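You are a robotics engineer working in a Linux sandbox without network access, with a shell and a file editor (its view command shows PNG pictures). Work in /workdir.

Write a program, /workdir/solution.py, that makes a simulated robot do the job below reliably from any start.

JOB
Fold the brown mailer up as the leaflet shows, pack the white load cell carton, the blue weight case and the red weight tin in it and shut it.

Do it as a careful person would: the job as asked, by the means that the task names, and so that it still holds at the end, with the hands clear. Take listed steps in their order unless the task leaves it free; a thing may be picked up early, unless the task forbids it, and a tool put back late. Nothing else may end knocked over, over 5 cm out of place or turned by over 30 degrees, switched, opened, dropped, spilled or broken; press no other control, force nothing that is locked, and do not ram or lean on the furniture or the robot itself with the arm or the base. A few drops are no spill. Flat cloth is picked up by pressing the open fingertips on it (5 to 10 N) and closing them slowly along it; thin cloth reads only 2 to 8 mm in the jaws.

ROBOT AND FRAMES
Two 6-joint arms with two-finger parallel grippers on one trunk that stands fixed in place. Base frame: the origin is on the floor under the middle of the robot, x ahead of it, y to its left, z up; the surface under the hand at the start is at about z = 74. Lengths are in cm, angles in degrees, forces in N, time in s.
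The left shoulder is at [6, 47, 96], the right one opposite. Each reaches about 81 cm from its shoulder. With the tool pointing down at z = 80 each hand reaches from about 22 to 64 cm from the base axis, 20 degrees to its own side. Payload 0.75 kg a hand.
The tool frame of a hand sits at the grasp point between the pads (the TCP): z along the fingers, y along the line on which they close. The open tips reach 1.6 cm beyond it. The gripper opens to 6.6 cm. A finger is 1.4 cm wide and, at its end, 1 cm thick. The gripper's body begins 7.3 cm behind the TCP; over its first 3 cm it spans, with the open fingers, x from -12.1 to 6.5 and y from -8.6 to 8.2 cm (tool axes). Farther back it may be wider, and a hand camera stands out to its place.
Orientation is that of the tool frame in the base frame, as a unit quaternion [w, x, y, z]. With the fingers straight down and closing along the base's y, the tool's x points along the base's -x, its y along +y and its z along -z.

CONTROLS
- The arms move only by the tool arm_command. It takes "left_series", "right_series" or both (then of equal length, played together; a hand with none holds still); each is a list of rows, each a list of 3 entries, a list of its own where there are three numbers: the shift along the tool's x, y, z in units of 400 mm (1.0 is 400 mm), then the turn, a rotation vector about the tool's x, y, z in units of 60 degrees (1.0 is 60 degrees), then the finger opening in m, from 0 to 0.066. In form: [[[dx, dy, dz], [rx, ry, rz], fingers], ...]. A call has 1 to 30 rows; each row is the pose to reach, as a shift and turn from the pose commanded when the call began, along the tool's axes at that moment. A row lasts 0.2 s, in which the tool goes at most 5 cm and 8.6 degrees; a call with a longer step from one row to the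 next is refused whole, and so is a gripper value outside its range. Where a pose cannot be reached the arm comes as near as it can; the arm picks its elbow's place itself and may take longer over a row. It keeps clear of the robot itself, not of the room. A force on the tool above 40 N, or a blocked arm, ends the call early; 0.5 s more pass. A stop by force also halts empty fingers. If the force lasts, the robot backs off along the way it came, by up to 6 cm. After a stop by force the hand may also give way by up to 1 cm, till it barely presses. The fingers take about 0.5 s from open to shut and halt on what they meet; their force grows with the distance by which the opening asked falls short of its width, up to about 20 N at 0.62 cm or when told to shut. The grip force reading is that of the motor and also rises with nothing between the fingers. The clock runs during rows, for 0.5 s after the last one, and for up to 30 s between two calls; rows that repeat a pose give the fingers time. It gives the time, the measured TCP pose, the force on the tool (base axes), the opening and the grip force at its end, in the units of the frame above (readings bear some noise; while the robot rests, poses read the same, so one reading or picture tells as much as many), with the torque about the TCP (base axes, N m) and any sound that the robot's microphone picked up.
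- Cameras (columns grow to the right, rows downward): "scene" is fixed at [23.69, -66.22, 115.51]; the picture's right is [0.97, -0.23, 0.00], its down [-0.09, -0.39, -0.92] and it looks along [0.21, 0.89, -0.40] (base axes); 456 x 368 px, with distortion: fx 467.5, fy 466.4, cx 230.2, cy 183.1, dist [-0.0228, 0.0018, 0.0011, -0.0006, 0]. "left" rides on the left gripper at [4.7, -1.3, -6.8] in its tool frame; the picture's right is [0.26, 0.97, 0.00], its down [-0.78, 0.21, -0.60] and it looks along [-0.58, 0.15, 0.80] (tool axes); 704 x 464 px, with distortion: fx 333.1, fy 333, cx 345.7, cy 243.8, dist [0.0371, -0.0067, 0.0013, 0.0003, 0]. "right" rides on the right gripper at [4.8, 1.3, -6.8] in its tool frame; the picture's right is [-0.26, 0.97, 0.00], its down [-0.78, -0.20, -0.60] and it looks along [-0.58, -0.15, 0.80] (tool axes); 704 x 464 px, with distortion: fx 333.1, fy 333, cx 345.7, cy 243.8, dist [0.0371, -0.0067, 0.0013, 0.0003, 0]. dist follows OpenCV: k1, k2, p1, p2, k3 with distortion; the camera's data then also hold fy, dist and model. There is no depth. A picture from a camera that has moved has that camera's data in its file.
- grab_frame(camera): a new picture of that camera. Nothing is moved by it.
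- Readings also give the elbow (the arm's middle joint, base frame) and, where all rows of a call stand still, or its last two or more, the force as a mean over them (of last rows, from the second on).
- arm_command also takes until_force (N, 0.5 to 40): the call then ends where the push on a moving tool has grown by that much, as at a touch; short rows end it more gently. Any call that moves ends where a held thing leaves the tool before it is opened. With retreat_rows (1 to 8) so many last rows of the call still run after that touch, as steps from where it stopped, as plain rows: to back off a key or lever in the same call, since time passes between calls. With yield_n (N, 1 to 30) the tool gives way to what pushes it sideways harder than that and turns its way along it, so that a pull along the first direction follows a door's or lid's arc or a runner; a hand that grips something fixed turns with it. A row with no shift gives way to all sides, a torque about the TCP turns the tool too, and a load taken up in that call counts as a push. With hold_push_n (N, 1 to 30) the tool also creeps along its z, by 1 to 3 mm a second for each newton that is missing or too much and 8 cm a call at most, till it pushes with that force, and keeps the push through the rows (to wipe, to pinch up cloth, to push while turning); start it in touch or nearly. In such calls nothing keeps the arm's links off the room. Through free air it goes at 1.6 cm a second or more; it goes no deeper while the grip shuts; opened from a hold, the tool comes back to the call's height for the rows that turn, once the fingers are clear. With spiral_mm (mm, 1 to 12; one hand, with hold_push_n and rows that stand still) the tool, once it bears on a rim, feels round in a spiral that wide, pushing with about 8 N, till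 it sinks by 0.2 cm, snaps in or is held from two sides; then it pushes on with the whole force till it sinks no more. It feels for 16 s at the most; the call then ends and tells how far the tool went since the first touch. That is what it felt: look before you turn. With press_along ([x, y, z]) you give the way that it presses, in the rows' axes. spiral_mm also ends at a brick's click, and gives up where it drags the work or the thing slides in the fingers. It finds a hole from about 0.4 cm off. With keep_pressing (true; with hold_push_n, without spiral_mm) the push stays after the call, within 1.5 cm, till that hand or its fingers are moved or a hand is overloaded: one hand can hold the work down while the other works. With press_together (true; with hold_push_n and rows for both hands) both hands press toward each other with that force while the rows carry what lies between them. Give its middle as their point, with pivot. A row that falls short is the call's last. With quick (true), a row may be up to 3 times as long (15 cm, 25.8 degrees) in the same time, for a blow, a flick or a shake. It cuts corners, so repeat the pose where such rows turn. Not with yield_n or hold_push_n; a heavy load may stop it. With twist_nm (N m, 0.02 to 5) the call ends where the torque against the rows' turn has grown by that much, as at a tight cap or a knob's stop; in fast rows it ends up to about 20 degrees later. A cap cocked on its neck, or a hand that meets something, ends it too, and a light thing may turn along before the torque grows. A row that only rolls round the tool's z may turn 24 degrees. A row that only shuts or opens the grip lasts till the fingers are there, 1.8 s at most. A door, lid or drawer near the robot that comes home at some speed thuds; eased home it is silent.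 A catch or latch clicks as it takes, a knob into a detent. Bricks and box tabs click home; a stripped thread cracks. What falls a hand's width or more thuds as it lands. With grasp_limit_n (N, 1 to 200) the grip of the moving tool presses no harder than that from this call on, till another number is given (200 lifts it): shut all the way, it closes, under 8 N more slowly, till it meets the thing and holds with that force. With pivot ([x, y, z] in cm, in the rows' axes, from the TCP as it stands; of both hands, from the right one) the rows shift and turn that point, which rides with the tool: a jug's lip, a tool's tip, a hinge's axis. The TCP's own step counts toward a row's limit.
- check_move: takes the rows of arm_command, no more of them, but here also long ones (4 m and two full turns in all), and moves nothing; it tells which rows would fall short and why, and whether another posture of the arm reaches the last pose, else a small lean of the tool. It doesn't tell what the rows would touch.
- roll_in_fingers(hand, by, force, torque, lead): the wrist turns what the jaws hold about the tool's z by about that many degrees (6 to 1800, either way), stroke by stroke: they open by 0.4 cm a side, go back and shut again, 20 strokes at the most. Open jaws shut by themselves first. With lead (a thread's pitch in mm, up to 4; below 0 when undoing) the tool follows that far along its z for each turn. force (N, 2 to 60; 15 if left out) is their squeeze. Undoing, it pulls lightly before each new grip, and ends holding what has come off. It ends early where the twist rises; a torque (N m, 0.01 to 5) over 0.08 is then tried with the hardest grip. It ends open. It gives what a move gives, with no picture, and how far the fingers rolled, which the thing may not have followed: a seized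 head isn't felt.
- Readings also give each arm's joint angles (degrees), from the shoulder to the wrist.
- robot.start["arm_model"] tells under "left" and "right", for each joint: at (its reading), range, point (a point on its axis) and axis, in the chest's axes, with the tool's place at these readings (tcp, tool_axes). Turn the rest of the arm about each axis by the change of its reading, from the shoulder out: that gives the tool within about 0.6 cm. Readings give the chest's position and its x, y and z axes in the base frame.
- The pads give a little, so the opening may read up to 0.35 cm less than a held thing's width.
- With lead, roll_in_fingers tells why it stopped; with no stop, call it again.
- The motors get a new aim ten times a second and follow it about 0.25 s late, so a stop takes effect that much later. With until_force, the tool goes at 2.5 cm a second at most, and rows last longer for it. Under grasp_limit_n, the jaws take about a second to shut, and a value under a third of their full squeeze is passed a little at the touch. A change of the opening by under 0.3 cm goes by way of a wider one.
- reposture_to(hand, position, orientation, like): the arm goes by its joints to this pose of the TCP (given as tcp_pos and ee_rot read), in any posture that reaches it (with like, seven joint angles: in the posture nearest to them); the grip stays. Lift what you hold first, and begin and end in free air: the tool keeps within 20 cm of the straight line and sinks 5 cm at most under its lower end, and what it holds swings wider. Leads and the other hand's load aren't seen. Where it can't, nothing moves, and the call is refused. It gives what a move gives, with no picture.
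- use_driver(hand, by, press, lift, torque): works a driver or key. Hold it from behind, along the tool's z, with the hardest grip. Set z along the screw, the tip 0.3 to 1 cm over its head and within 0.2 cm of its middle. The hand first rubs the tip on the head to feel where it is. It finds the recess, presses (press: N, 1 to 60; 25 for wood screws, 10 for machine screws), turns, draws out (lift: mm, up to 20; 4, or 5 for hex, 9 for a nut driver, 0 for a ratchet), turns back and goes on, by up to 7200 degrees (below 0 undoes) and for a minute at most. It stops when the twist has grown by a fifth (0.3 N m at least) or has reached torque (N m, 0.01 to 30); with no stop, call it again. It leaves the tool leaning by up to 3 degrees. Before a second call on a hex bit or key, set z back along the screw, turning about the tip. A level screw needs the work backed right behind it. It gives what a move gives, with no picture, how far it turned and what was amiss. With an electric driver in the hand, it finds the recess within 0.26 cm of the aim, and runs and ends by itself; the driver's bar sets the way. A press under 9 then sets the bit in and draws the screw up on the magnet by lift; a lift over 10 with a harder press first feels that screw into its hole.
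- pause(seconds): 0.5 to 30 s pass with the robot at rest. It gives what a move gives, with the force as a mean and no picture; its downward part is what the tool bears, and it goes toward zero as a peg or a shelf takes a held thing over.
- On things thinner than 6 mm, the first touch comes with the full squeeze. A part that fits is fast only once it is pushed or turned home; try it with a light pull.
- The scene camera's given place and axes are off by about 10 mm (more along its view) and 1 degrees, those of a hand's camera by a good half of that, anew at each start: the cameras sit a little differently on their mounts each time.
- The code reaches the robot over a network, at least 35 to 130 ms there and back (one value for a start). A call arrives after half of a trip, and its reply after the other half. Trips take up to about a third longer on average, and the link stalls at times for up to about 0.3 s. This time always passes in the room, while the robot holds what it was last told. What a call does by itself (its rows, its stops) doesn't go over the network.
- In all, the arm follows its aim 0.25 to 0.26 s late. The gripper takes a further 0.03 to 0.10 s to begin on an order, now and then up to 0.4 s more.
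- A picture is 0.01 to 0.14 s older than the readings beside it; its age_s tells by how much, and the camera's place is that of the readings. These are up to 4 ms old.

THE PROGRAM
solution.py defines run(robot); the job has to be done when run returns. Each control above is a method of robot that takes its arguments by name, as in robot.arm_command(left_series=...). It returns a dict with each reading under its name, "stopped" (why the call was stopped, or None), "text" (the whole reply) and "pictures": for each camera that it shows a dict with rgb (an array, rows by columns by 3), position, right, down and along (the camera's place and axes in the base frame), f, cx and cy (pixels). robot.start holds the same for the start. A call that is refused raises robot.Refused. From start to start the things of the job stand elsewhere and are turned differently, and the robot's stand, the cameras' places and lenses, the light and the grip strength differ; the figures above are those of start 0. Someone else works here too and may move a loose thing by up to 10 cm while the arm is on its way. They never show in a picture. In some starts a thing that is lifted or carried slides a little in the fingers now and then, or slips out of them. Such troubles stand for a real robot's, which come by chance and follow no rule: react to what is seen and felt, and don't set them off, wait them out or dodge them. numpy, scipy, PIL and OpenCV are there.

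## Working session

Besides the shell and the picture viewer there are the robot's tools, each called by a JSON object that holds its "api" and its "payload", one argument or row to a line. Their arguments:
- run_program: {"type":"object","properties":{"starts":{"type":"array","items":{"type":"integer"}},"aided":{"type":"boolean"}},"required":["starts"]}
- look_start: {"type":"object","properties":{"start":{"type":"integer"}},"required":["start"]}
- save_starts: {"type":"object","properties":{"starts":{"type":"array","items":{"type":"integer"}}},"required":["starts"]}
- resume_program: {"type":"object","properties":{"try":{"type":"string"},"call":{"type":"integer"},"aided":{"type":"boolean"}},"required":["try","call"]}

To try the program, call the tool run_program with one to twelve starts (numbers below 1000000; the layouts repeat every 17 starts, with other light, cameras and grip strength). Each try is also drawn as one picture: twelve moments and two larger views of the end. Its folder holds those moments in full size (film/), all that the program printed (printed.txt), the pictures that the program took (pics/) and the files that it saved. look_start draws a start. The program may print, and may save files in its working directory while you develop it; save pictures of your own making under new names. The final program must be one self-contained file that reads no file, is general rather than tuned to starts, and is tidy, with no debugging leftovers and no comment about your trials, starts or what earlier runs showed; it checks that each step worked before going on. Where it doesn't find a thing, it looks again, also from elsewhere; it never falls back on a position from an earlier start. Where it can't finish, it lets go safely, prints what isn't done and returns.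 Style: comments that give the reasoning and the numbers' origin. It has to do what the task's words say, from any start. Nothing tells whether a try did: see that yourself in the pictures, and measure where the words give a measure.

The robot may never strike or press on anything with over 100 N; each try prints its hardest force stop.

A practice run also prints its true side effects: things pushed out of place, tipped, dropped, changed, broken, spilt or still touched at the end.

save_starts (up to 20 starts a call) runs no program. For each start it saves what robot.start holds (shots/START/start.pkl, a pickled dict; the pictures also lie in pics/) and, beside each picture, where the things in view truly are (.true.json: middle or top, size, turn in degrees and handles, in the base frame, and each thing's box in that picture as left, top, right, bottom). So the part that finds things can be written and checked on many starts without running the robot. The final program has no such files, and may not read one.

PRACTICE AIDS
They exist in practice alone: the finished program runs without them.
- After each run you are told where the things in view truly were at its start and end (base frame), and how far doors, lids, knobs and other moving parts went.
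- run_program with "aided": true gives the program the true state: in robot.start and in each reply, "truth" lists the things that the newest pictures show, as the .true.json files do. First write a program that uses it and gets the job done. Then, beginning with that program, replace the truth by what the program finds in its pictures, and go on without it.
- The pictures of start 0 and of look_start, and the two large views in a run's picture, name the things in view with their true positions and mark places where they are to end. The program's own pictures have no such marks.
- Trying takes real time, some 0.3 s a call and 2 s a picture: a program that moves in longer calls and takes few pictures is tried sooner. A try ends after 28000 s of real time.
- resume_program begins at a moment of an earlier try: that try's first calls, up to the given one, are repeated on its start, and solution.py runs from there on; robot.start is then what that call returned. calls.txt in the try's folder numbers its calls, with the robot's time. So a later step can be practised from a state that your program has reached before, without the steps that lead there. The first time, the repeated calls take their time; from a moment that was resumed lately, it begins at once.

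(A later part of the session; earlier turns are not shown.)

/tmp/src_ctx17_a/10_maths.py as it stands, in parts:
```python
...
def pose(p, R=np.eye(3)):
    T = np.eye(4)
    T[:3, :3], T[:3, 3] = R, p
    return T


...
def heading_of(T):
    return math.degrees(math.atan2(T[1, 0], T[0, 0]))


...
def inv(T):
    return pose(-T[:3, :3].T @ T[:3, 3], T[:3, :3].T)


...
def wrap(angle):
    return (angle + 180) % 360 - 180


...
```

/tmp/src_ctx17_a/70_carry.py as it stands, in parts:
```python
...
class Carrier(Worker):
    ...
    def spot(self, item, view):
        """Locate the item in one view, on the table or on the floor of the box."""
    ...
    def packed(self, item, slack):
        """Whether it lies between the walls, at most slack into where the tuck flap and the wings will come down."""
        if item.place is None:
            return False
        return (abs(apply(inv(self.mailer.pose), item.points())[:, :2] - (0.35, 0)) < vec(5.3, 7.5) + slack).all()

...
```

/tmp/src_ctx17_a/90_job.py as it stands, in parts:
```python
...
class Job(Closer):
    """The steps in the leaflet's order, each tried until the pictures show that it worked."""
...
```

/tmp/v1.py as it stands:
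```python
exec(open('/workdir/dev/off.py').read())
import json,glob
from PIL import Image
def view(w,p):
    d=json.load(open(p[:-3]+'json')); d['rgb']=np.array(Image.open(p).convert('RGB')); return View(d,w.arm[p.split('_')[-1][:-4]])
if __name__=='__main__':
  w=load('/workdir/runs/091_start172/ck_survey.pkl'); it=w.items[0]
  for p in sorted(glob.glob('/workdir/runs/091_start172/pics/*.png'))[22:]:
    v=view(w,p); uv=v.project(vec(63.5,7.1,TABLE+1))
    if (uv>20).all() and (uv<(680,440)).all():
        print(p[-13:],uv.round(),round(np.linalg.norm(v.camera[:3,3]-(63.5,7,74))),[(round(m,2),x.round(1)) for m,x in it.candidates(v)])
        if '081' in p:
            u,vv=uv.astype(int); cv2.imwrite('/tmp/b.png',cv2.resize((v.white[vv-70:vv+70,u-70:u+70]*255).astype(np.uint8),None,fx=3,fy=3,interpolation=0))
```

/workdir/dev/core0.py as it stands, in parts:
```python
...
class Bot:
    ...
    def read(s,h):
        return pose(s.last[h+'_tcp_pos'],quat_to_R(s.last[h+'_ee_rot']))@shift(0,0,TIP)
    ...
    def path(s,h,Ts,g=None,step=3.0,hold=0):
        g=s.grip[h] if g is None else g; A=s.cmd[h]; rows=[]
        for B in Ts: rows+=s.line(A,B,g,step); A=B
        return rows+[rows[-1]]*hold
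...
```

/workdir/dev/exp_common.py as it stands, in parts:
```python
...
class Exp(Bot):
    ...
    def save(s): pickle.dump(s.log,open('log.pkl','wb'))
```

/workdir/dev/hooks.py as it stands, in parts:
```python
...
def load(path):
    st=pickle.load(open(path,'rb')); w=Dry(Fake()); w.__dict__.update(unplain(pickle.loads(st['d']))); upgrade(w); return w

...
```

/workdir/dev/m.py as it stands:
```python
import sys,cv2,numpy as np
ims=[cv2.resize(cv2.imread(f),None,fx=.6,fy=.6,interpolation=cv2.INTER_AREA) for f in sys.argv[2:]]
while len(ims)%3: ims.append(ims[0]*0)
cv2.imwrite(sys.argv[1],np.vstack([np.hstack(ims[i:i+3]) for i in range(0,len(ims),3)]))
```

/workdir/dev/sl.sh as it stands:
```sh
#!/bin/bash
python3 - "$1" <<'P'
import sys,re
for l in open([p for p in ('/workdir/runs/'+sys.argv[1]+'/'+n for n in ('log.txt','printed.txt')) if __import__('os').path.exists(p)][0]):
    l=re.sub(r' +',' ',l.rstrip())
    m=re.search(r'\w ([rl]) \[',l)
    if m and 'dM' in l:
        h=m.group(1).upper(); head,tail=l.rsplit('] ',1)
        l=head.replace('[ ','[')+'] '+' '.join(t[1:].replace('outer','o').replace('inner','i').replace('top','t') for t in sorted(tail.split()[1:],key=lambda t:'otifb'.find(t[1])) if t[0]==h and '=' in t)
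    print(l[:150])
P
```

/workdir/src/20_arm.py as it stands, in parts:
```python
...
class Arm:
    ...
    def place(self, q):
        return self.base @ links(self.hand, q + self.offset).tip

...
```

{"api": "resume_program", "payload": {
  "try": "095_start207",
  "call": 373,
  "aided": true
}}

```text
start 207: the program ran to its end; ended at 1160 s after 167 calls; force stops 0; side effects: none; picture: runs/097_start207/film.png
truly, at the start (base frame, cm): brown mailer middle [48.9, 13.7, 74.1], turned 34.0 degrees; white load cell carton middle [55.8, -3.9, 74.8], turned -131.0 degrees; brown mailer inside top [48.6, 14.0, 74.3], turned 34.0 degrees; blue weight case middle [42.9, -12.8, 74.8], turned -116.0 degrees; red weight tin middle [50.7, -19.6, 74.8], turned 115.0 degrees; brown mailer left back ear middle [35.1, 14.6, 74.1], turned to 0.0 degrees (shut 90.0, open 0.0); brown mailer left wall top middle [36.4, 5.4, 74.1], turned to 0.0 degrees (shut 90.0, open 0.0); brown mailer left outer wall middle [39.1, 7.2, 74.1], turned to -0.0 degrees (shut 90.0, open 0.0); brown mailer left inner wall middle [33.7, 3.6, 74.1], turned to 0.0 degrees (shut 90.0, open 0.0); brown mailer left lid wing middle [31.2, 22.4, 74.1], turned to 0.0 degrees (shut 90.0, open 0.0); brown mailer back wall middle [44.1, 20.8, 74.1], turned to -0.0 degrees (shut 90.0, open 0.0); brown mailer lid middle [39.5, 27.8, 74.1], turned to -0.0 degrees (shut 90.0, open 0.0); brown mailer left front ear middle [44.4, 0.6, 74.1], turned to -0.0 degrees (shut 90.0, open 0.0); brown mailer front wall middle [53.6, 6.6, 74.1], turned to 0.0 degrees (shut 90.0, open 0.0); brown mailer tuck flap middle [35.0, 34.5, 74.1], turned to -0.0 degrees (shut 90.0, open 0.0); brown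 mailer right back ear middle [53.3, 26.8, 74.1], turned to 0.0 degrees (shut 90.0, open 0.0)
truly, at the end (base frame, cm): brown mailer middle [42.8, 3.6, 74.1], turned -88.0 degrees; white load cell carton middle [37.0, -20.2, 74.8], turned 150.0 degrees; brown mailer inside top [43.2, 3.7, 74.3], turned -88.0 degrees; blue weight case middle [58.1, 34.2, 74.8], turned -31.0 degrees; red weight tin middle [50.7, -19.6, 74.8], turned 115.0 degrees; brown mailer left wall top middle [42.6, 12.2, 80.0], turned to 82.3 degrees (shut 90.0, open 0.0); brown mailer left lid wing middle [52.3, 13.8, 83.8], turned to 11.5 degrees (shut 90.0, open 0.0); brown mailer front wall middle [37.1, 3.5, 77.0], turned to 87.4 degrees (shut 90.0, open 0.0); brown mailer lid middle [52.8, 4.0, 83.4], turned to -51.1 degrees (shut 90.0, open 0.0); brown mailer left inner wall middle [42.6, 11.8, 77.2], turned to 96.9 degrees (shut 90.0, open 0.0); brown mailer left outer wall middle [42.5, 12.5, 77.1], turned to 89.6 degrees (shut 90.0, open 0.0); brown mailer left back ear middle [45.7, 12.3, 76.9], turned to 89.5 degrees (shut 90.0, open 0.0); brown mailer right wall top middle [43.1, -4.9, 80.0], turned to 86.3 degrees (shut 90.0, open 0.0); brown mailer tuck flap middle [59.0, 4.2, 88.4], turned to 0.1 degrees (shut 90.0, open 0.0); brown mailer back wall middle [48.5, 3.8, 77.1], turned to 89.8 degrees (shut 90.0, open 0.0); brown mailer right front ear middle [39.8, -5.0, 77.0], turned to 89.5 degrees (shut 90.0, open 0.0)
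truly, parts that move: brown mailer left back ear turns from 90 (shut) to 0 (open) degrees: 0 at the start, 0 to 90.1 on the way, 89.5 at the end; brown mailer left wall top turns from 90 (shut) to 0 (open) degrees: 0 at the start, 0 to 98.7 on the way, 82.3 at the end; brown mailer left outer wall turns from 90 (shut) to 0 (open) degrees: -0 at the start, -0 to 90.4 on the way, 89.6 at the end; brown mailer left inner wall turns from 90 (shut) to 0 (open) degrees: 0 at the start, 0 to 109.7 on the way, 96.9 at the end; brown mailer left lid wing turns from 90 (shut) to 0 (open) degrees: 0 at the start, 0 to 11.6 on the way, 11.5 at the end; brown mailer back wall turns from 90 (shut) to 0 (open) degrees: -0 at the start, -0 to 92.4 on the way, 89.8 at the end; brown mailer lid turns from 90 (shut) to 0 (open) degrees: -0 at the start, -51.1 to -0 on the way, -51.1 at the end; brown mailer left front ear turns from 90 (shut) to 0 (open) degrees: -0 at the start, -0 to 90.1 on the way, 89.5 at the end
7
CKPT sides 540 t 1160 pics 13 cpu 28
real 289 pic time 14
```

```bash
cd /workdir; dev/sl.sh 097_start207
```

```text
 touch r rise -0.25 e [-0.1 -0.2 0. ] Fz 9
left before [41.88 9.64 74.67] [-1.9, -1.7, 24.4]
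 !! 387 ['row 2 (right hand): the force on the tool changed by a']
left after [41.85 9.62 74.71] [-2.3, 2.1, 4.4] stopped in row 2 (right hand): the force on the tool changed by as much as was asked; the commanded pos
While trying to lock the right wall: stopped in row 2 (right hand): the force on the tool changed by as much as was asked; the commanded pose now lies
 anchor left unsure {'right'} before [-0.23 -0.75 0.92] after [-0.13 -0.1 -0.21] q err [ 0.05 -1.78 -0.44 0.11 -0.4 -0.59] bias [-0.09 0. -0.09 -0.24 
 911 #398 look l [0.85] [0.1 0.1 0.2] [41.7 5.7 -1.1] [-0. -0.1 -0.1]
 touch l rise -0.32 e [-0.2 0.3 -0. ] Fz 23
 anchor right unsure set() before [-0.3 -0.32 -1.68] after [-0.38 -0.33 -1.65] q err [ 0.16 -0.33 -0.12 -0.01 0.04 0.11] bias [ 0.01 0.05 -0.06 -0.19 
 924 #406 look r [0.83] [0.1 0.1 0.2] [41.7 5.7 -1. ] [-0. -0.1 0. ]
 touch r rise -0.28 e [-0.1 -0.3 0. ] Fz 11
 986 stroke r [0.1 -7.7 4.4] e [0.1 -0.4 -0.4] F [-5 -7 4] g 3.72 0 o [-1 -1 24] dM [0.1 0.1 1. ] o=88 t=98 i=16
 994 stroke r [0. -7.3 3.7] e [0. -0.1 -0.3] F [0 0 4] g 3.66 0 o [5 -1 1] dM [0. -0. 1.] o=88 t=99 i=26
 995 stroke r [0.1 -7.4 2.6] e [0.1 -0.2 -0.1] F [-5 -8 4] g 3.36 1 o [5 -1 0] dM [0.1 -0. 1. ] o=89 t=98 i=44
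 997 stroke r [-0. -7.2 1.5] e [-0. 0.2 0. ] F [-4 -5 3] g 3.25 1 o [4 0 0] dM [0.2 0.2 -0. ] o=89 t=98 i=54
 998 stroke r [-0.1 -7.5 1.7] e [-0.1 0.3 0.3] F [9 12 -1] g 2.45 6 o [4 -1 1] dM [0.2 0.2 -0. ] o=89 t=98 i=62
1000 stroke r [0. -8.1 2. ] e [0. 0.2 0.4] F [9 11 -3] g 1.52 9 o [3 0 1] dM [0.2 -0. 1. ] o=89 t=75 i=96
1002 stroke r [0. -8.4 1.8] e [0. 0.1 0.2] F [5 6 -4] g 0.88 18 o [4 -1 0] dM [0.2 0.1 1. ] o=90 t=71 i=109
1003 stroke r [-0. -8.4 1.7] e [-0. 0. 0.1] F [7 8 4] g 0.88 18 o [4 0 0] dM [0.1 -0. 1. ] o=90 t=71 i=109
1004 stroke r [-0. -8.5 1.7] e [-0. 0. 0.1] F [8 10 10] g 0.88 17 o [4 0 0] dM [0.1 -0. 1. ] o=90 t=71 i=109
 !! 455 ['heard: click, click']
1006 stroke r [-0.4 -8.9 0.1] e [-0.4 -0.4 -1.3] F [0 -2 16] g 0.97 7 o [3 -1 1] dM [0. -0.4 -0. ] o=90 t=85 i=96
1008 stroke r [-0.1 -8.6 0.7] e [-0.1 -0.3 -0.7] F [-5 -7 2] g 1.76 2 o [4 0 0] dM [0.1 -0.2 1. ] o=90 t=85 i=95
1009 latch r [-0. -8.5 1. ] e [-0. -0.1 -0.4] F [-5 -7 0] g 6.59 0 o [2 0 0] dM [0.1 -0.2 1. ] o=90 t=85 i=95
1011 latch r [-0. -9.2 9.4] e [-0. 0.2 0. ] F [0 0 -4] g 6.59 0 o [2 0 0] dM [0.1 -0.2 1. ] o=90 t=85 i=95
 1014 #460 look r [0.89] [0.1 0.1 0.2] [41.9 5.3 -0.6] [-0. -0.2 -0.6] Router 90/90 Rtop 83/85 Rinner 97/95
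 1025 #465 look l [0.84] [0.1 0.1 0.2] [41.8 5.1 -0.5] [-0.1 -0.2 -0.5]
 touch l rise -0.24 e [-0.1 0.2 -0. ] Fz 12
1066 stroke l [0.1 7.5 4.5] e [0.1 0.2 -0.3] F [-5 4 3] g 3.72 0 o [3 2 12] dM [0.2 0.2 -0.5] o=89 t=96 i=14
1075 stroke l [0.2 7.4 3.8] e [0.2 0.2 -0.1] F [-4 4 5] g 3.61 0 o [5 1 2] dM [0.2 0.3 -1.5] o=89 t=99 i=22
1077 stroke l [0.1 7.4 2.5] e [0.1 0.2 -0.2] F [-1 1 3] g 3.39 3 o [5 1 2] dM [0.3 0.3 0.5] o=89 t=98 i=43
1079 stroke l [0.1 7.3 1.6] e [0.1 -0.1 0.1] F [-6 5 4] g 3.23 0 o [4 1 1] dM [0.4 0.1 0.5] o=89 t=98 i=53
1081 latch l [0.1 7.3 1.5] e [0.1 -0.1 0. ] F [-1 1 2] g 6.61 0 o [4 0 2] dM [0.7 -1.2 1.5] o=58 t=58 i=28
1082 latch l [0. 8.2 9.5] e [0.1 -0.1 0. ] F [0 0 -5] g 6.61 0 o [3 0 1] dM [0.7 -1.3 1.5] o=52 t=58 i=28
 1089 #505 look l [0.94] [0.1 0.1 0.2] [42.8 3.4 1.1] [-0.1 -0.2 0.1] Louter 52/52 Ltop 54/58 Linner 32/28
 1110 #511 look l [0.79] [0.1 0.1 0.2] [42.7 3.3 1.1] [-0.2 -0.1 -0.9]
 1114 #513 look l [0.86] [0.1 0.1 0.2] [42.8 3.1 1.2] [-0.1 -0.3 0.2] Louter 52(2)
1128 stroke l [0.1 7.8 4.4] e [0.1 0.5 -0.3] F [-6 5 4] g 3.79 0 o [2 2 14] dM [0.1 0.3 -0.2] o=81 t=74 i=45
 !! 525 ['row 4 (left hand): left; the commanded pose is now the']
1137 stroke l [0.1 7.6 3.7] e [0. 0. 0.] F [-3 1 0] g 3.95 0 o [2 0 1] dM [0.1 0.3 -0.2] o=85 t=76 i=51
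1139 stroke l [0. 7.5 3.7] e [0. 0.3 -0.3] F [2 -1 0] g 3.67 2 o [2 -1 0] dM [0.1 0.3 -0.2] o=85 t=78 i=49
1140 stroke l [-0.1 7.4 2.2] e [-0.1 0.2 -0.5] F [-6 5 3] g 3.49 0 o [1 0 1] dM [0.1 0.4 -0.2] o=88 t=94 i=50
1142 stroke l [0.1 7.5 1.3] e [0.1 0.1 -0.2] F [-6 6 4] g 3.23 1 o [2 0 0] dM [0.2 0.3 0.8] o=89 t=98 i=55
1143 stroke l [0. 7.8 1.5] e [0. -0.1 0.1] F [8 -8 0] g 2.42 7 o [1 0 0] dM [0.1 0.2 0.8] o=89 t=96 i=66
1145 stroke l [0.1 8.1 1.7] e [0.1 -0.2 0.1] F [6 -7 -3] g 1.49 10 o [0 0 1] dM [0.2 0.1 -0.2] o=89 t=74 i=98
1147 stroke l [0. 8.5 1.5] e [0. 0. -0.1] F [7 -7 -4] g 0.85 26 o [1 0 0] dM [0.1 0.3 -0.2] o=90 t=70 i=110
1148 stroke l [0.1 8.6 1.5] e [0.1 0.1 -0.1] F [6 -7 5] g 0.85 26 o [0 0 0] dM [0.1 0.3 -0.2] o=90 t=70 i=110
1150 stroke l [0. 8.6 1.5] e [0. 0.1 -0.1] F [7 -7 8] g 0.85 26 o [1 -1 0] dM [0.1 0.4 -0.2] o=90 t=71 i=110
 !! 534 ['heard: click, click']
1151 stroke l [-0.3 9.1 0. ] e [-0.3 0.6 -1.4] F [1 -2 14] g 0.97 10 o [1 0 0] dM [-0.1 0.9 -0.2] o=90 t=82 i=98
1152 stroke l [-0.2 8.8 0.4] e [-0.2 0.5 -1. ] F [-4 5 0] g 1.24 0 o [1 1 1] dM [-0. 0.6 0.8] o=90 t=82 i=97
1154 latch l [-0.1 8.7 0.6] e [-0.1 0.3 -0.8] F [-3 4 0] g 6.57 0 o [0 -1 0] dM [-0. 0.5 0.8] o=90 t=82 i=97
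1156 latch l [0. 9.4 9.3] e [0. 0.1 -0.1] F [1 -1 -4] g 6.57 0 o [1 0 0] dM [-0. 0.5 0.8] o=90 t=82 i=97
 anchor left unsure {'right'} before [-0.7 0.54 -2.43] after [-0.66 0.51 -2.24] q err [-0.09 0.07 -0.23 0.4 0.31 -0.23] bias [ 0.04 -0.04 0.01 -0. 0.0
 1160 #540 look l [0.84] [0.1 0.1 0.3] [42.6 3.5 1.6] [-0.2 -0.1 -0.4] Louter 89/90 Ltop 74/82 Linner 97/97
CKPT sides 540 t 1160 pics 13 cpu 28
real 289 pic time 14
```

```bash
cd /workdir; sed -n '/CKPT place_box/,$p' runs/095_start209/log.txt | cut -c1-170; python - <<'E'
from PIL import Image
a=Image.open('/workdir/runs/095_start209/film.png'); print(a.size); a.crop((0,600,a.size[0],a.size[1])).save('/tmp/a.png')
E
```

```text
CKPT place_box 480 t 1132 pics 66 cpu 169
   carry white right lean 0 skew 0 w 3.4 [ 53.6 -15.8 119.8] -> [34.3  2.7] 180
   found  [34.2  2.5  0.1] blue [58.  37.2 30. ] red 
  1170 #498 look r [0.85] [0.1 0.1 0.2] [33.7 -0.6 -0.2]  
   carry blue left lean 0 skew 0 w 5.6 [58.  37.2 30. ] -> [36.3 -3.2] -90
   found  [35.6 -2.6 88.6] red [55.  46.  54.8]
  1211 #516 look r [0.88] [0.1 0.1 0.2] [33.8 -0.4 -0. ]  
   carry red left lean 0 skew 0 w 4.4 [55.  46.  54.8] -> [31.8 -3.4] 0
   found  [31.4 -3.1 57.6]
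  1255 #535 look r [0.76] [0.1 0.1 0.2] [33.9 -0.5 -0.1]  
CKPT pack_all 535 t 1255 pics 78 cpu 181
  1259 #537 look r [0.88] [0.1 0.1 0.2] [33.9 -0.5 -0. ]  lid -53(2) tuck 0(0)
  1311 #549 look r [0.91] [0.1 0.1 0.2] [34.7 -0.4 -0.5]  lid -45(1) tuck 68(1) Rwing -1(0)
  1360 #561 look r [0.9] [0.1 0.1 0.2] [34.6 -0.4 -2.1]  lid -44(1) Lwing 10(3) Rwing 71(5)
  1413 #574 look l [0.87] [0.1 0.1 0.2] [34.7 -0.4 -1.1]  lid -44(1) Lwing 72(3)
CKPT lid_flaps 574 t 1413 pics 82 cpu 192
  1461 #586 look l [0.95] [0.1 0.1 0.2] [36.4  2.8 10.7]  lid 7(1) Lwing 66(4) Rwing 70(2)
  1484 #595 look r [0.99] [0.1 0.1 0.2] [36.   2.8  4.9]  lid 7(1)
  1568 #615 look r [0.96] [0.1 0.1 0.2] [35.7  2.7  4.5]  lid 51(2) tuck 66(3) Lwing 82 Rwing 91
CKPT wings 615 t 1568 pics 85 cpu 201
  1648 #640 look rrrr [0.94, 0.95, 0.97, 0.97] [0.1 0.1 0.1] [36.   2.5  4.5]  lid 96(9) tuck 82
  1702 #654 look rrrr [1.0, 0.99, 0.98, 0.99] [0.1 0.1 0.1] [35.9  2.5  4.4]  lid 94(5)
CKPT close 656 t 1713 pics 93 cpu 224
ALL DONE
real 1852
(1280, 1000)
```

View /tmp/a.png

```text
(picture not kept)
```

```bash
cd /workdir; cat src/85_lid.py
```

```text
# ---------------------------------------------------------------------------------------------- the lid

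WINGS = ('left wing', 'right wing')


def astride(F, outward, along, grip, roll, tilt, inset, flip):
    """Jaws across a crease of the lid, whose point F is: one finger on the lid, inset from it, one on the flap.

    The closing line is rolled that far from the lid's plane, and the hand tilted along the crease.
    """
    (c, s), (c_tilt, s_tilt) = cos_sin(roll), cos_sin(tilt)
    jaw, back = outward * c + EZ * s, outward * s - EZ * c
    y, z = jaw * flip, -(back * c_tilt + along * s_tilt)
    return F @ pose(-outward * inset - EZ * CARD / 2 + jaw * grip / 2 + back * 0.7 * s_tilt, np.c_[np.cross(y, z), y, z])


def squeeze(angle, reach, roll, slack):
    """The inset and the opening with which rolled jaws hold a flap at that angle, reach cm from its crease."""
    (c, s), (c_roll, s_roll) = cos_sin(angle), cos_sin(roll)
    depth = reach * s + (1 - c) * CARD / 2 + slack
    return depth * c_roll / s_roll - reach * c - s * CARD / 2, depth / s_roll


def wing_grips(hand, skews):
    """Pinches of a wing with the fingers in its plane, askew towards the lid's free end."""
    s = SIDE[hand]
    return [pose((17.6, s * 10.5, CARD / 2), turn(EZ * -s * skew) @ tool(0, 90, 90 * s)) for skew in skews]


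class Closer(Folder):
    """Creases the lid's flaps and shuts it. The empty-handed box slides at 1 N, so nothing here pushes it one way."""

    def crease(self, hand, name, grips, course, place=None):
        """Pinch a flap, carry it through the course of (its angle, the lid's, seconds there), and then to a place."""
        def changes(key):
            return {name: key[0], 'lid': key[1]}

        def stance(key, grip):
            return self.mailer.frames(changes(key))[name] @ grip

        self.stand_by(OTHER[hand])
        course = [(max(-8, self.mailer.angles[name]), self.mailer.angles['lid'], 0), *course]
        keys = [course[0], *(key for a, b in zip(course, course[1:]) for key in steps(a, b, 6))]
        grip = self.roomiest(hand, grips, [(lambda grip, key=key: stance(key, grip), 1, changes(key)) for key in keys])
        T = stance(course[0], grip)
        self.fly(hand, T @ shift(0, 0, -4), 4.5)
        self.move(hand, T @ shift(0, 0, -1), pace=1.2, free=True)
        self.move(hand, T, rest=1)
        self.jaws(hand, 0)
        if self.width(hand) < 0.08:
            raise Snag(f'the fingers missed the {name} flap')
        self.outcomes = [{name: 70, 'lid': course[-1][1] - 2}, changes(course[0])]
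        for a, b in zip(course, course[1:]):
            if not self.move(hand, *[stance(key, grip) for key in steps(a, b, 11)], pace=1, rest=1):
                raise Snag(f'the {name} flap slipped out of the fingers')
            if b[2]:
                self.wait(b[2])
        if place is not None:
            self.move(hand, flat_pose(*place) @ inv(self.mailer.pose) @ self.aim(hand), pace=0.5, rest=1)
            self.mailer.place = place.copy()
        self.jaws(hand, 3)
        self.move(hand, self.aim(hand) @ shift(0, 0, -5), pace=1.2)

    # The flaps are left at about 70 degrees: they then spring against the walls, and that holds the lid shut.
    def crease_tuck(self):
        grips = [pose((25.8, -5.2, CARD / 2), turn(EZ * skew) @ tool(180, 90, -90)) for skew in (10, 15, 20, 30)]
        self.crease('right', 'tuck', grips, [(50, -48, 0), (120, -40, DWELL), (74, -44, 0)])

    def crease_wing(self, hand):
        lid = self.mailer.angles['lid']
        self.crease(hand, hand + ' wing', wing_grips(hand, (5, 9, 12, 15, 19, 23)),
                    [(50, lid, 0), (120, lid + 4, DWELL), (72, lid + 4, 0)])

    def raise_lid(self):
        """Stand the lid up by its left wing, which also serves to move the box to where it is shut."""
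        course = [(70, 26, DWELL)] * int(self.mailer.angles['lid'] < -5) + [(70, max(8, self.mailer.angles['lid']), 0)]
        self.crease('left', 'left wing', wing_grips('left', (36, 40, 45, 52)), course, SHUT)

    def follow(self, rows_of, course, count=8):
        """Play, for each hand, the rows that its function makes of the keys along the course."""
        for a, b in zip(course, course[1:]):
            for _ in range(2):
                if self.play({hand: [row(*key) for key in steps(a, b, count)] for hand, row in rows_of.items()}):
                    break
                a = b

    def best_variant(self, hand, row, variants, course):
        keys = [course[0], *(key for a, b in zip(course, course[1:]) for key in steps(a, b, 2))]
        variant = self.roomiest(hand, variants, [(lambda variant, key=key: row(*key, variant).pose, 4, {'lid': key[0]})
                                                 for key in keys])
        return lambda *key: row(*key, variant)

    def lower_wings(self):
        """Each hand squeezes a wing under the lid, and both swing the lid down till the walls hold the wings."""
        def rows(hand):
            def row(lid, inset, grip, roll, slack, force, variant):
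                s = SIDE[hand]
                F = self.mailer.frames({'lid': lid})['lid'] @ shift(19, s * 7.7, CARD / 2 - slack)
                tilt = np.interp(lid, (0, 65), (abs(variant), 15))
                return Row(astride(F, EY * s, EX, grip, roll, tilt, inset, np.sign(variant)), grip, -force * s * F[:3, 1])
            return self.best_variant(hand, row, (35, -35, 45, -45, 55, -55), course)

        def key(wing, lid, slack, force):
            return lid, *squeeze(wing, 3.3, 62, slack), 62, slack, force

        start, inset = self.mailer.angles['lid'], squeeze(118, 3.3, 62, 0)[0]
        loose = key(min(self.mailer.angles[name] for name in WINGS) - 7, start, 0.5, 0)
        course = [np.subtract(loose, (0, 2.5, 0, 0, 0, 0)), loose, key(80, start, 0.4, 1.5), key(100, start, 0.2, 1.5),
                  *[key(118, max(start, lid), 0, 1.5) for lid in (start + 2, 25, 45, 66)], (66, inset, 4.3, 28, 0, 0)]
        self.stand_by(*HANDS)
        rows_of = {}
        for hand in HANDS:
            rows_of[hand] = rows(hand)
            self.fly(hand, *rows_of[hand](*course[0])[:2])
        self.outcomes = [{'lid': 46, **dict.fromkeys(WINGS, 87)}, {'lid': 20, **dict.fromkeys(WINGS, 72)}]
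        self.follow(rows_of, course)
        self.move('right', shift(0, -8, 6) @ self.aim('right'))
        # Held down for a while, the lid's crease sets far enough for the wings to stay between the walls.
        down = [(lid, inset, 4.3, roll, 0, 0) for lid, roll in ((66, 28), (70, 8), (80, 3), (52, 3), (40, 3))]
        self.follow({'left': rows_of['left']}, down[:3], 10)
        self.wait(30)
        self.follow({'left': rows_of['left']}, down[2:], 10)
        self.move('left', shift(0, 3, 4) @ self.aim('left'))

    def shut(self):
        """The left hand backs the box up; the right squeezes the tuck flap under the lid and steers it in."""
        def row(lid, inset, grip, roll, slack, force, press, variant):
            F = self.mailer.frames({'lid': lid})['lid'] @ shift(22.35, -1.5, CARD / 2 - slack)
            return Row(astride(F, EX, -EY, grip, roll, abs(variant), inset, np.sign(variant)), grip,
                       -force * F[:3, 0] - press * EZ)

        def key(tuck, lid, slack, force):
            return lid, *squeeze(tuck, 3, 55, slack), 55, slack, force, 0

        self.stand_by('right')
        wall = turn(EY * (90 - self.mailer.angles['back']))
        T = self.mailer.at(vec(5.8, -1.2, 0) + wall @ vec(0.64, 0, 3.2), wall @ turn(EX * -33) @ tool(0, 24, 0))
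        self.fly('left', shift(2, 0, 3) @ T, 6)
        self.move('left', shift(0.6, 0, 0) @ T, pace=1, free=True)
        self.move('left', T, pace=0.3, rest=1)
        start, inset = self.mailer.angles['lid'], squeeze(108, 3, 55, 0)[0]
        loose = key(self.mailer.angles['tuck'] - 11, start, 0.6, 0)
        high = np.clip(start, 48, 58)  # up to here the flap swings in over the front wall
        course = [np.subtract(loose, (0, 2.5, 0, 0, 0, 0, 0)), loose, key(80, max(start, 48), 0.4, 2.5),
                  key(100, high, 0.2, 2.5), key(112, high + 2, 0, 2.5), key(110, 62, 0, 2.5), key(108, 74, 0, 2.5),
                  (78, inset, 4.3, 25, 0, 0, 1), (86, inset, 4.3, -5, 0, 0, 2), (94, inset, 4.3, -8, 0, 0, 6)]
        right = self.best_variant('right', row, (17, 10, 24, -17, -10, -24), course)
        self.fly('right', *right(*course[0])[:2])
        self.outcomes = [{'lid': 95, 'tuck': 83}, {'lid': 70, 'tuck': 72}, {'lid': 46, 'tuck': 72}]
        self.follow({'right': right}, course)
        self.wait(DWELL)
        self.rise('right', 6, 0.5)
        self.move('left', shift(2, 0, 4) @ self.aim('left'))

    def press_lid(self):
        """Press the lid home with a fingertip. Returns whether it lay level between the walls then."""
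        hand = 'left' if self.mailer.place[1] > 0 else 'right'
        R = tool(0, 8, 110 * SIDE[hand])
        T = self.mailer.at((-3.3, 0, 5.8 + support(R, EZ)), R)
        self.stand_by(OTHER[hand])
        self.fly(hand, shift(0, 0, 4.5) @ T, 0)
        self.outcomes = [{'lid': 95}, {'lid': 70}]
        self.move(hand, shift(0, 0, 0.5) @ T, pace=0.6)
        self.move(hand, T, pace=0.2, rest=3, load=-7 * EZ)
        level = self.tip(hand)[2, 3] < T[2, 3] + 0.4
        self.wait(DWELL)
        self.rise(hand, 5, 0.5)
        return level
```

```bash
cd /workdir; P=runs/095_start209/pics; python dev/m.py /tmp/a.png $(ls $P/*.png | tail -26 | head -18); ls $P/*.png | tail -26 | head -18 | xargs -n1 basename | tr '\n' ' '; python - <<'E'
from PIL import Image
a=Image.open('/tmp/a.png'); print(a.size)
E
```

```text
537_right.png 547_right.png 549_right.png 552_left.png 554_left.png 566_right.png 568_right.png 571_left.png 573_left.png 585_right.png 587_right.png 589_right.png 602_right.png 615_right.png 628_left.png 641_left.png 650_right.png 671_right.png (1266, 1668)
```

View /tmp/a.png

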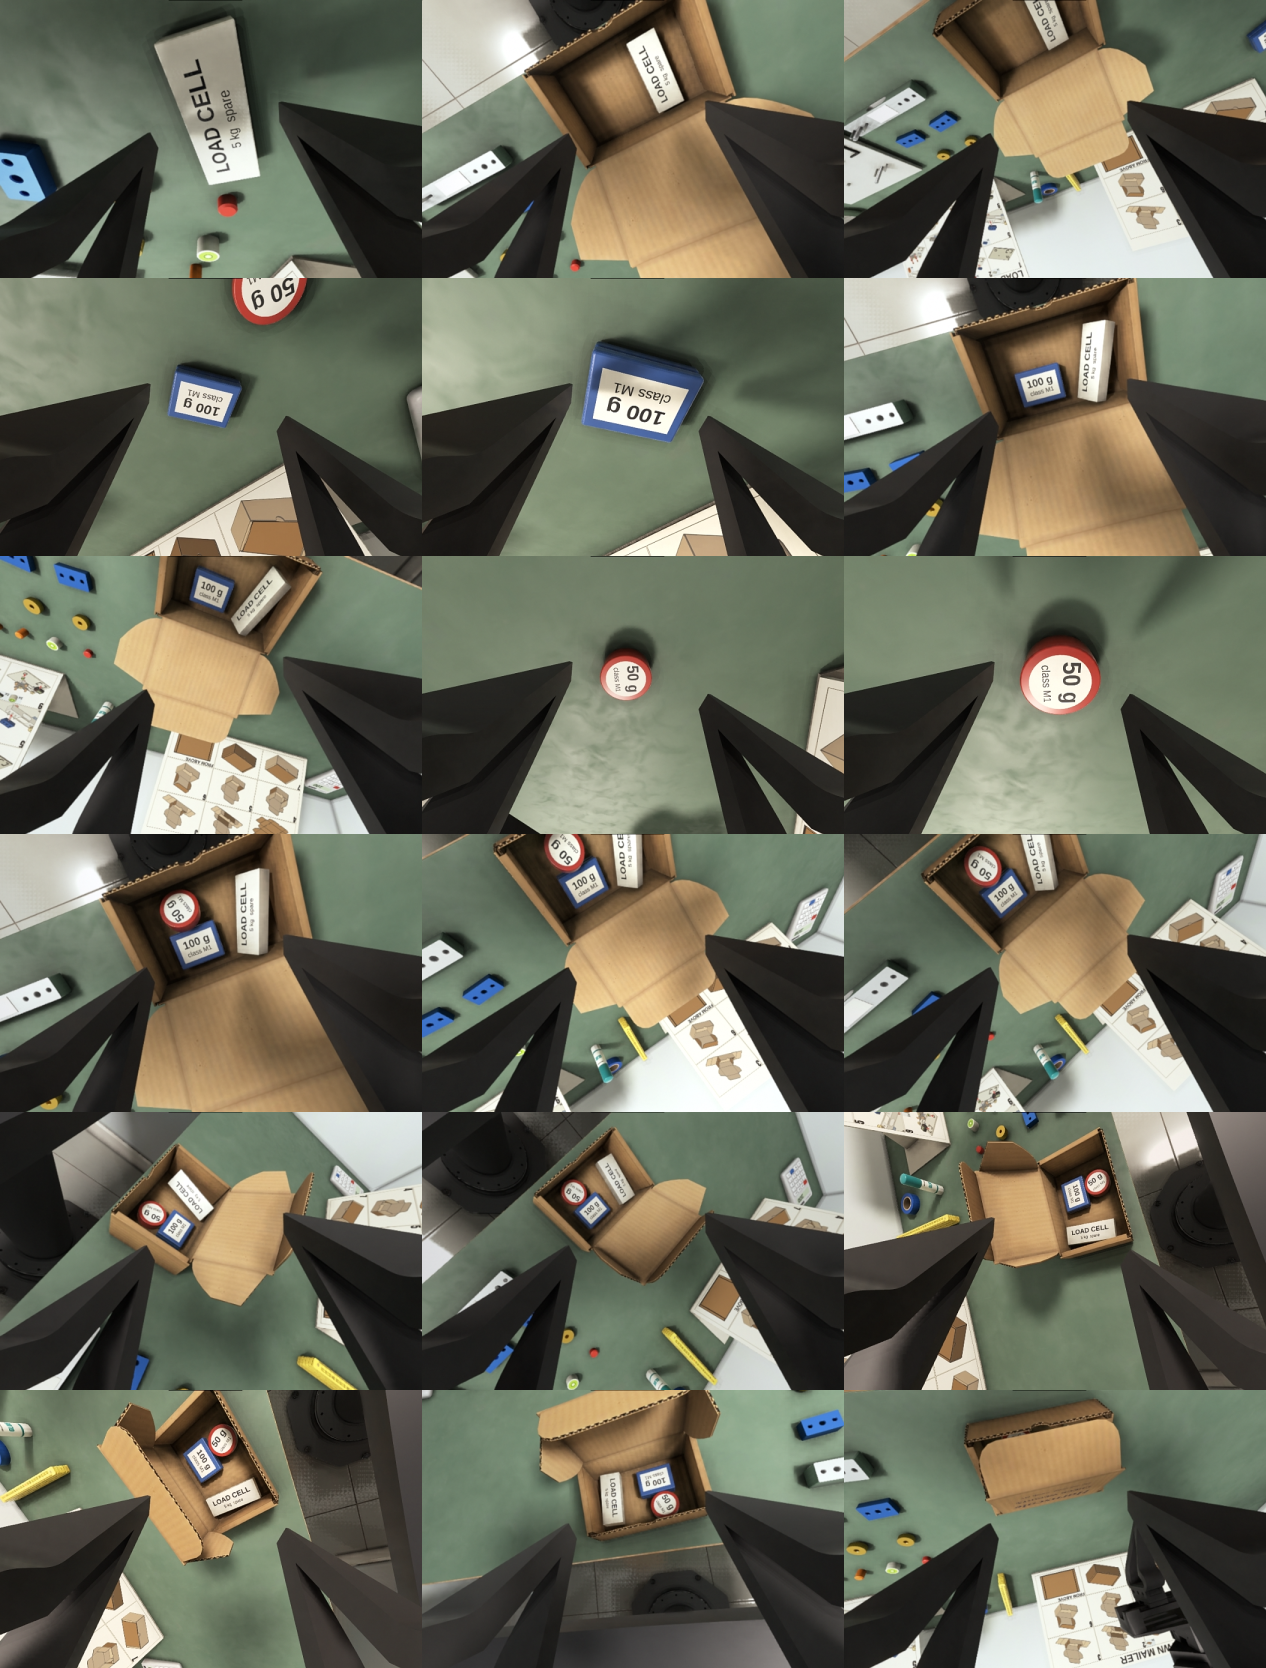

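```bash
cd /workdir; cat > /tmp/r2.py <<'E'
exec(open('/tmp/v1.py').read().split("if __name__")[0])
import os,re
for d in sorted(glob.glob('/workdir/runs/09[15]_*')):
    if not os.path.exists(d+'/ck_pack_all.pkl'): continue
    w=load(d+'/ck_pack_all.pkl'); n=int(re.search(r'CKPT pack_all \d+ t \d+ pics (\d+)',open(d+'/log.txt').read()).group(1))
    pics=sorted(glob.glob(d+'/pics/*.png')); pics=[p for p in pics if not os.path.basename(p).startswith('000')]
    best=None
    for p in pics[n-4:n]:
        v=view(w,p)
        if np.linalg.norm(v.camera[:2,3]-w.mailer.place[:2])<3.5: best=v
    if best is None: print(d[-12:],'no view'); continue
    M=inv(w.mailer.pose); out=[]
    for it in w.items:
        a=M@it.pose(); ok=Job.spot(w,it,best); b=M@it.pose()
        out.append(f"{it.colour[0]} {a[:2,3].round(1)} {'->' if ok else 'MISS'} {(b-a)[:2,3].round(1)} {wrap(2*(heading_of(b)-heading_of(a)))/2 if it.colour!='red' else 0:.0f} {'' if w.packed(it,0) else 'OUT'}")
    print(d[-8:],' | '.join(out))
E
python /tmp/r2.py
```

```text
start171 w [0.5 3.5] -> [ 0.  -0.3] 0  | b [ 2.6 -2.5] -> [-0.   0.2] -0  | r [-2.  -2.4] -> [0. 0.] 0 
start174 w [0.4 3.6] -> [0.  0.1] 0  | b [ 2.5 -2.5] -> [ 0. -0.] 2  | r [-2.6 -2.7] -> [0. 0.] 0 
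start177 w [0.4 3.7] -> [0. 0.] 1  | b [ 2.4 -2.5] -> [-0.   0.1] -0  | r [-2.5 -2.8] -> [0. 0.] 0 
start178 w [1.1 3.6] -> [-0.1  0.3] 1  | b [ 2.9 -2.2] -> [0.1 0.1] 2  | r [-2.3 -2.4] -> [0. 0.] 0 
start181 w [0.7 3.8] -> [-0.2  0. ] 1  | b [ 2.7 -2.1] -> [-0.2 -0.1] -1  | r [-2.1 -2.9] -> [-0.  0.] 0 
start182 w [0.5 3.7] -> [-0. -0.] 1  | b [ 2.8 -2.3] -> [ 0. -0.] -0  | r [-2.3 -2.6] -> [0. 0.] 0 
start183 w [0.8 3.7] -> [-0.  -0.2] 2  | b [ 2.4 -2.4] -> [ 0.2 -0.2] 1  | r [-2.5 -2.9] -> [0. 0.] 0 
start185 w [0.3 3.5] -> [-0.1 -0. ] 1  | b [ 2.6 -2.5] -> [-0.1  0. ] 1  | r [-2.4 -2.7] -> [ 0. -0.] 0 
start186 w [0.6 3.6] -> [-0.1  0. ] 1  | b [ 2.3 -2.4] -> [-0.1  0. ] -0  | r [-2.2 -2.9] -> [0. 0.] 0 
start200 w [0.4 3.7] -> [-0.1  0.1] 3  | b [ 2.3 -2.3] -> [-0.  -0.1] 1  | r [-2.3 -2.9] -> [0. 0.] 0 
start201 w [0.3 3.6] -> [-0.3 -0.1] 1  | b [ 2.3 -2.4] -> [-0. -0.] -0  | r [-2.3 -2.7] -> [0. 0.] 0 
start202 w [0.3 3.8] -> [-0.  -0.2] 0  | b [ 2.4 -2.3] -> [ 0.  -0.1] -0  | r [-2.3 -2.9] -> [0. 0.] 0 
start203 w [0.2 3.3] -> [-0.1  0.2] 2  | b [ 2.7 -2.4] -> [-0.1 -0. ] 1  | r [-2.1 -2.8] -> [0. 0.] 0 
start204 w [0.5 3.6] -> [0. 0.] 1  | b [ 2.6 -2.5] -> [-0.   0.1] 0  | r [-2.6 -2.7] -> [0. 0.] 0 
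start205 w [0.4 3.5] -> [-0.   0.2] 2  | b [ 2.3 -2.1] -> [ 0.1 -0.1] -0  | r [-2.2 -2.4] -> [0. 0.] 0 
start206 w [0.5 3.6] -> [0.  0.3] 2  | b [ 3. -2.] -> [-0. -0.] -0  | r [-2.2 -2.2] -> [0. 0.] 0 
start208 w [0.5 3.5] -> [0.  0.1] 1  | b [ 2.5 -2.5] -> [ 0.1 -0.1] 1  | r [-2.6 -2.8] -> [0. 0.] 0 
start209 w [0.3 2.9] -> [0.6 2.2] -17 OUT | b [ 1.7 -2.2] -> [ 0.1 -0.1] 1  | r [-2.5 -2.6] -> [0. 0.] 0 
start210 w [0.9 3.9] -> [-0.2 -0.2] 1  | b [ 2.6 -2.3] -> [-0. -0.] 1  | r [-2.2 -2.6] -> [0. 0.] 0 
start211 w [0.3 3.3] -> [-0.3  0.4] 8  | b [ 2.8 -2.5] -> [-0. -0.] -0  | r [-2.3 -3.1] -> [0. 0.] 0 
```

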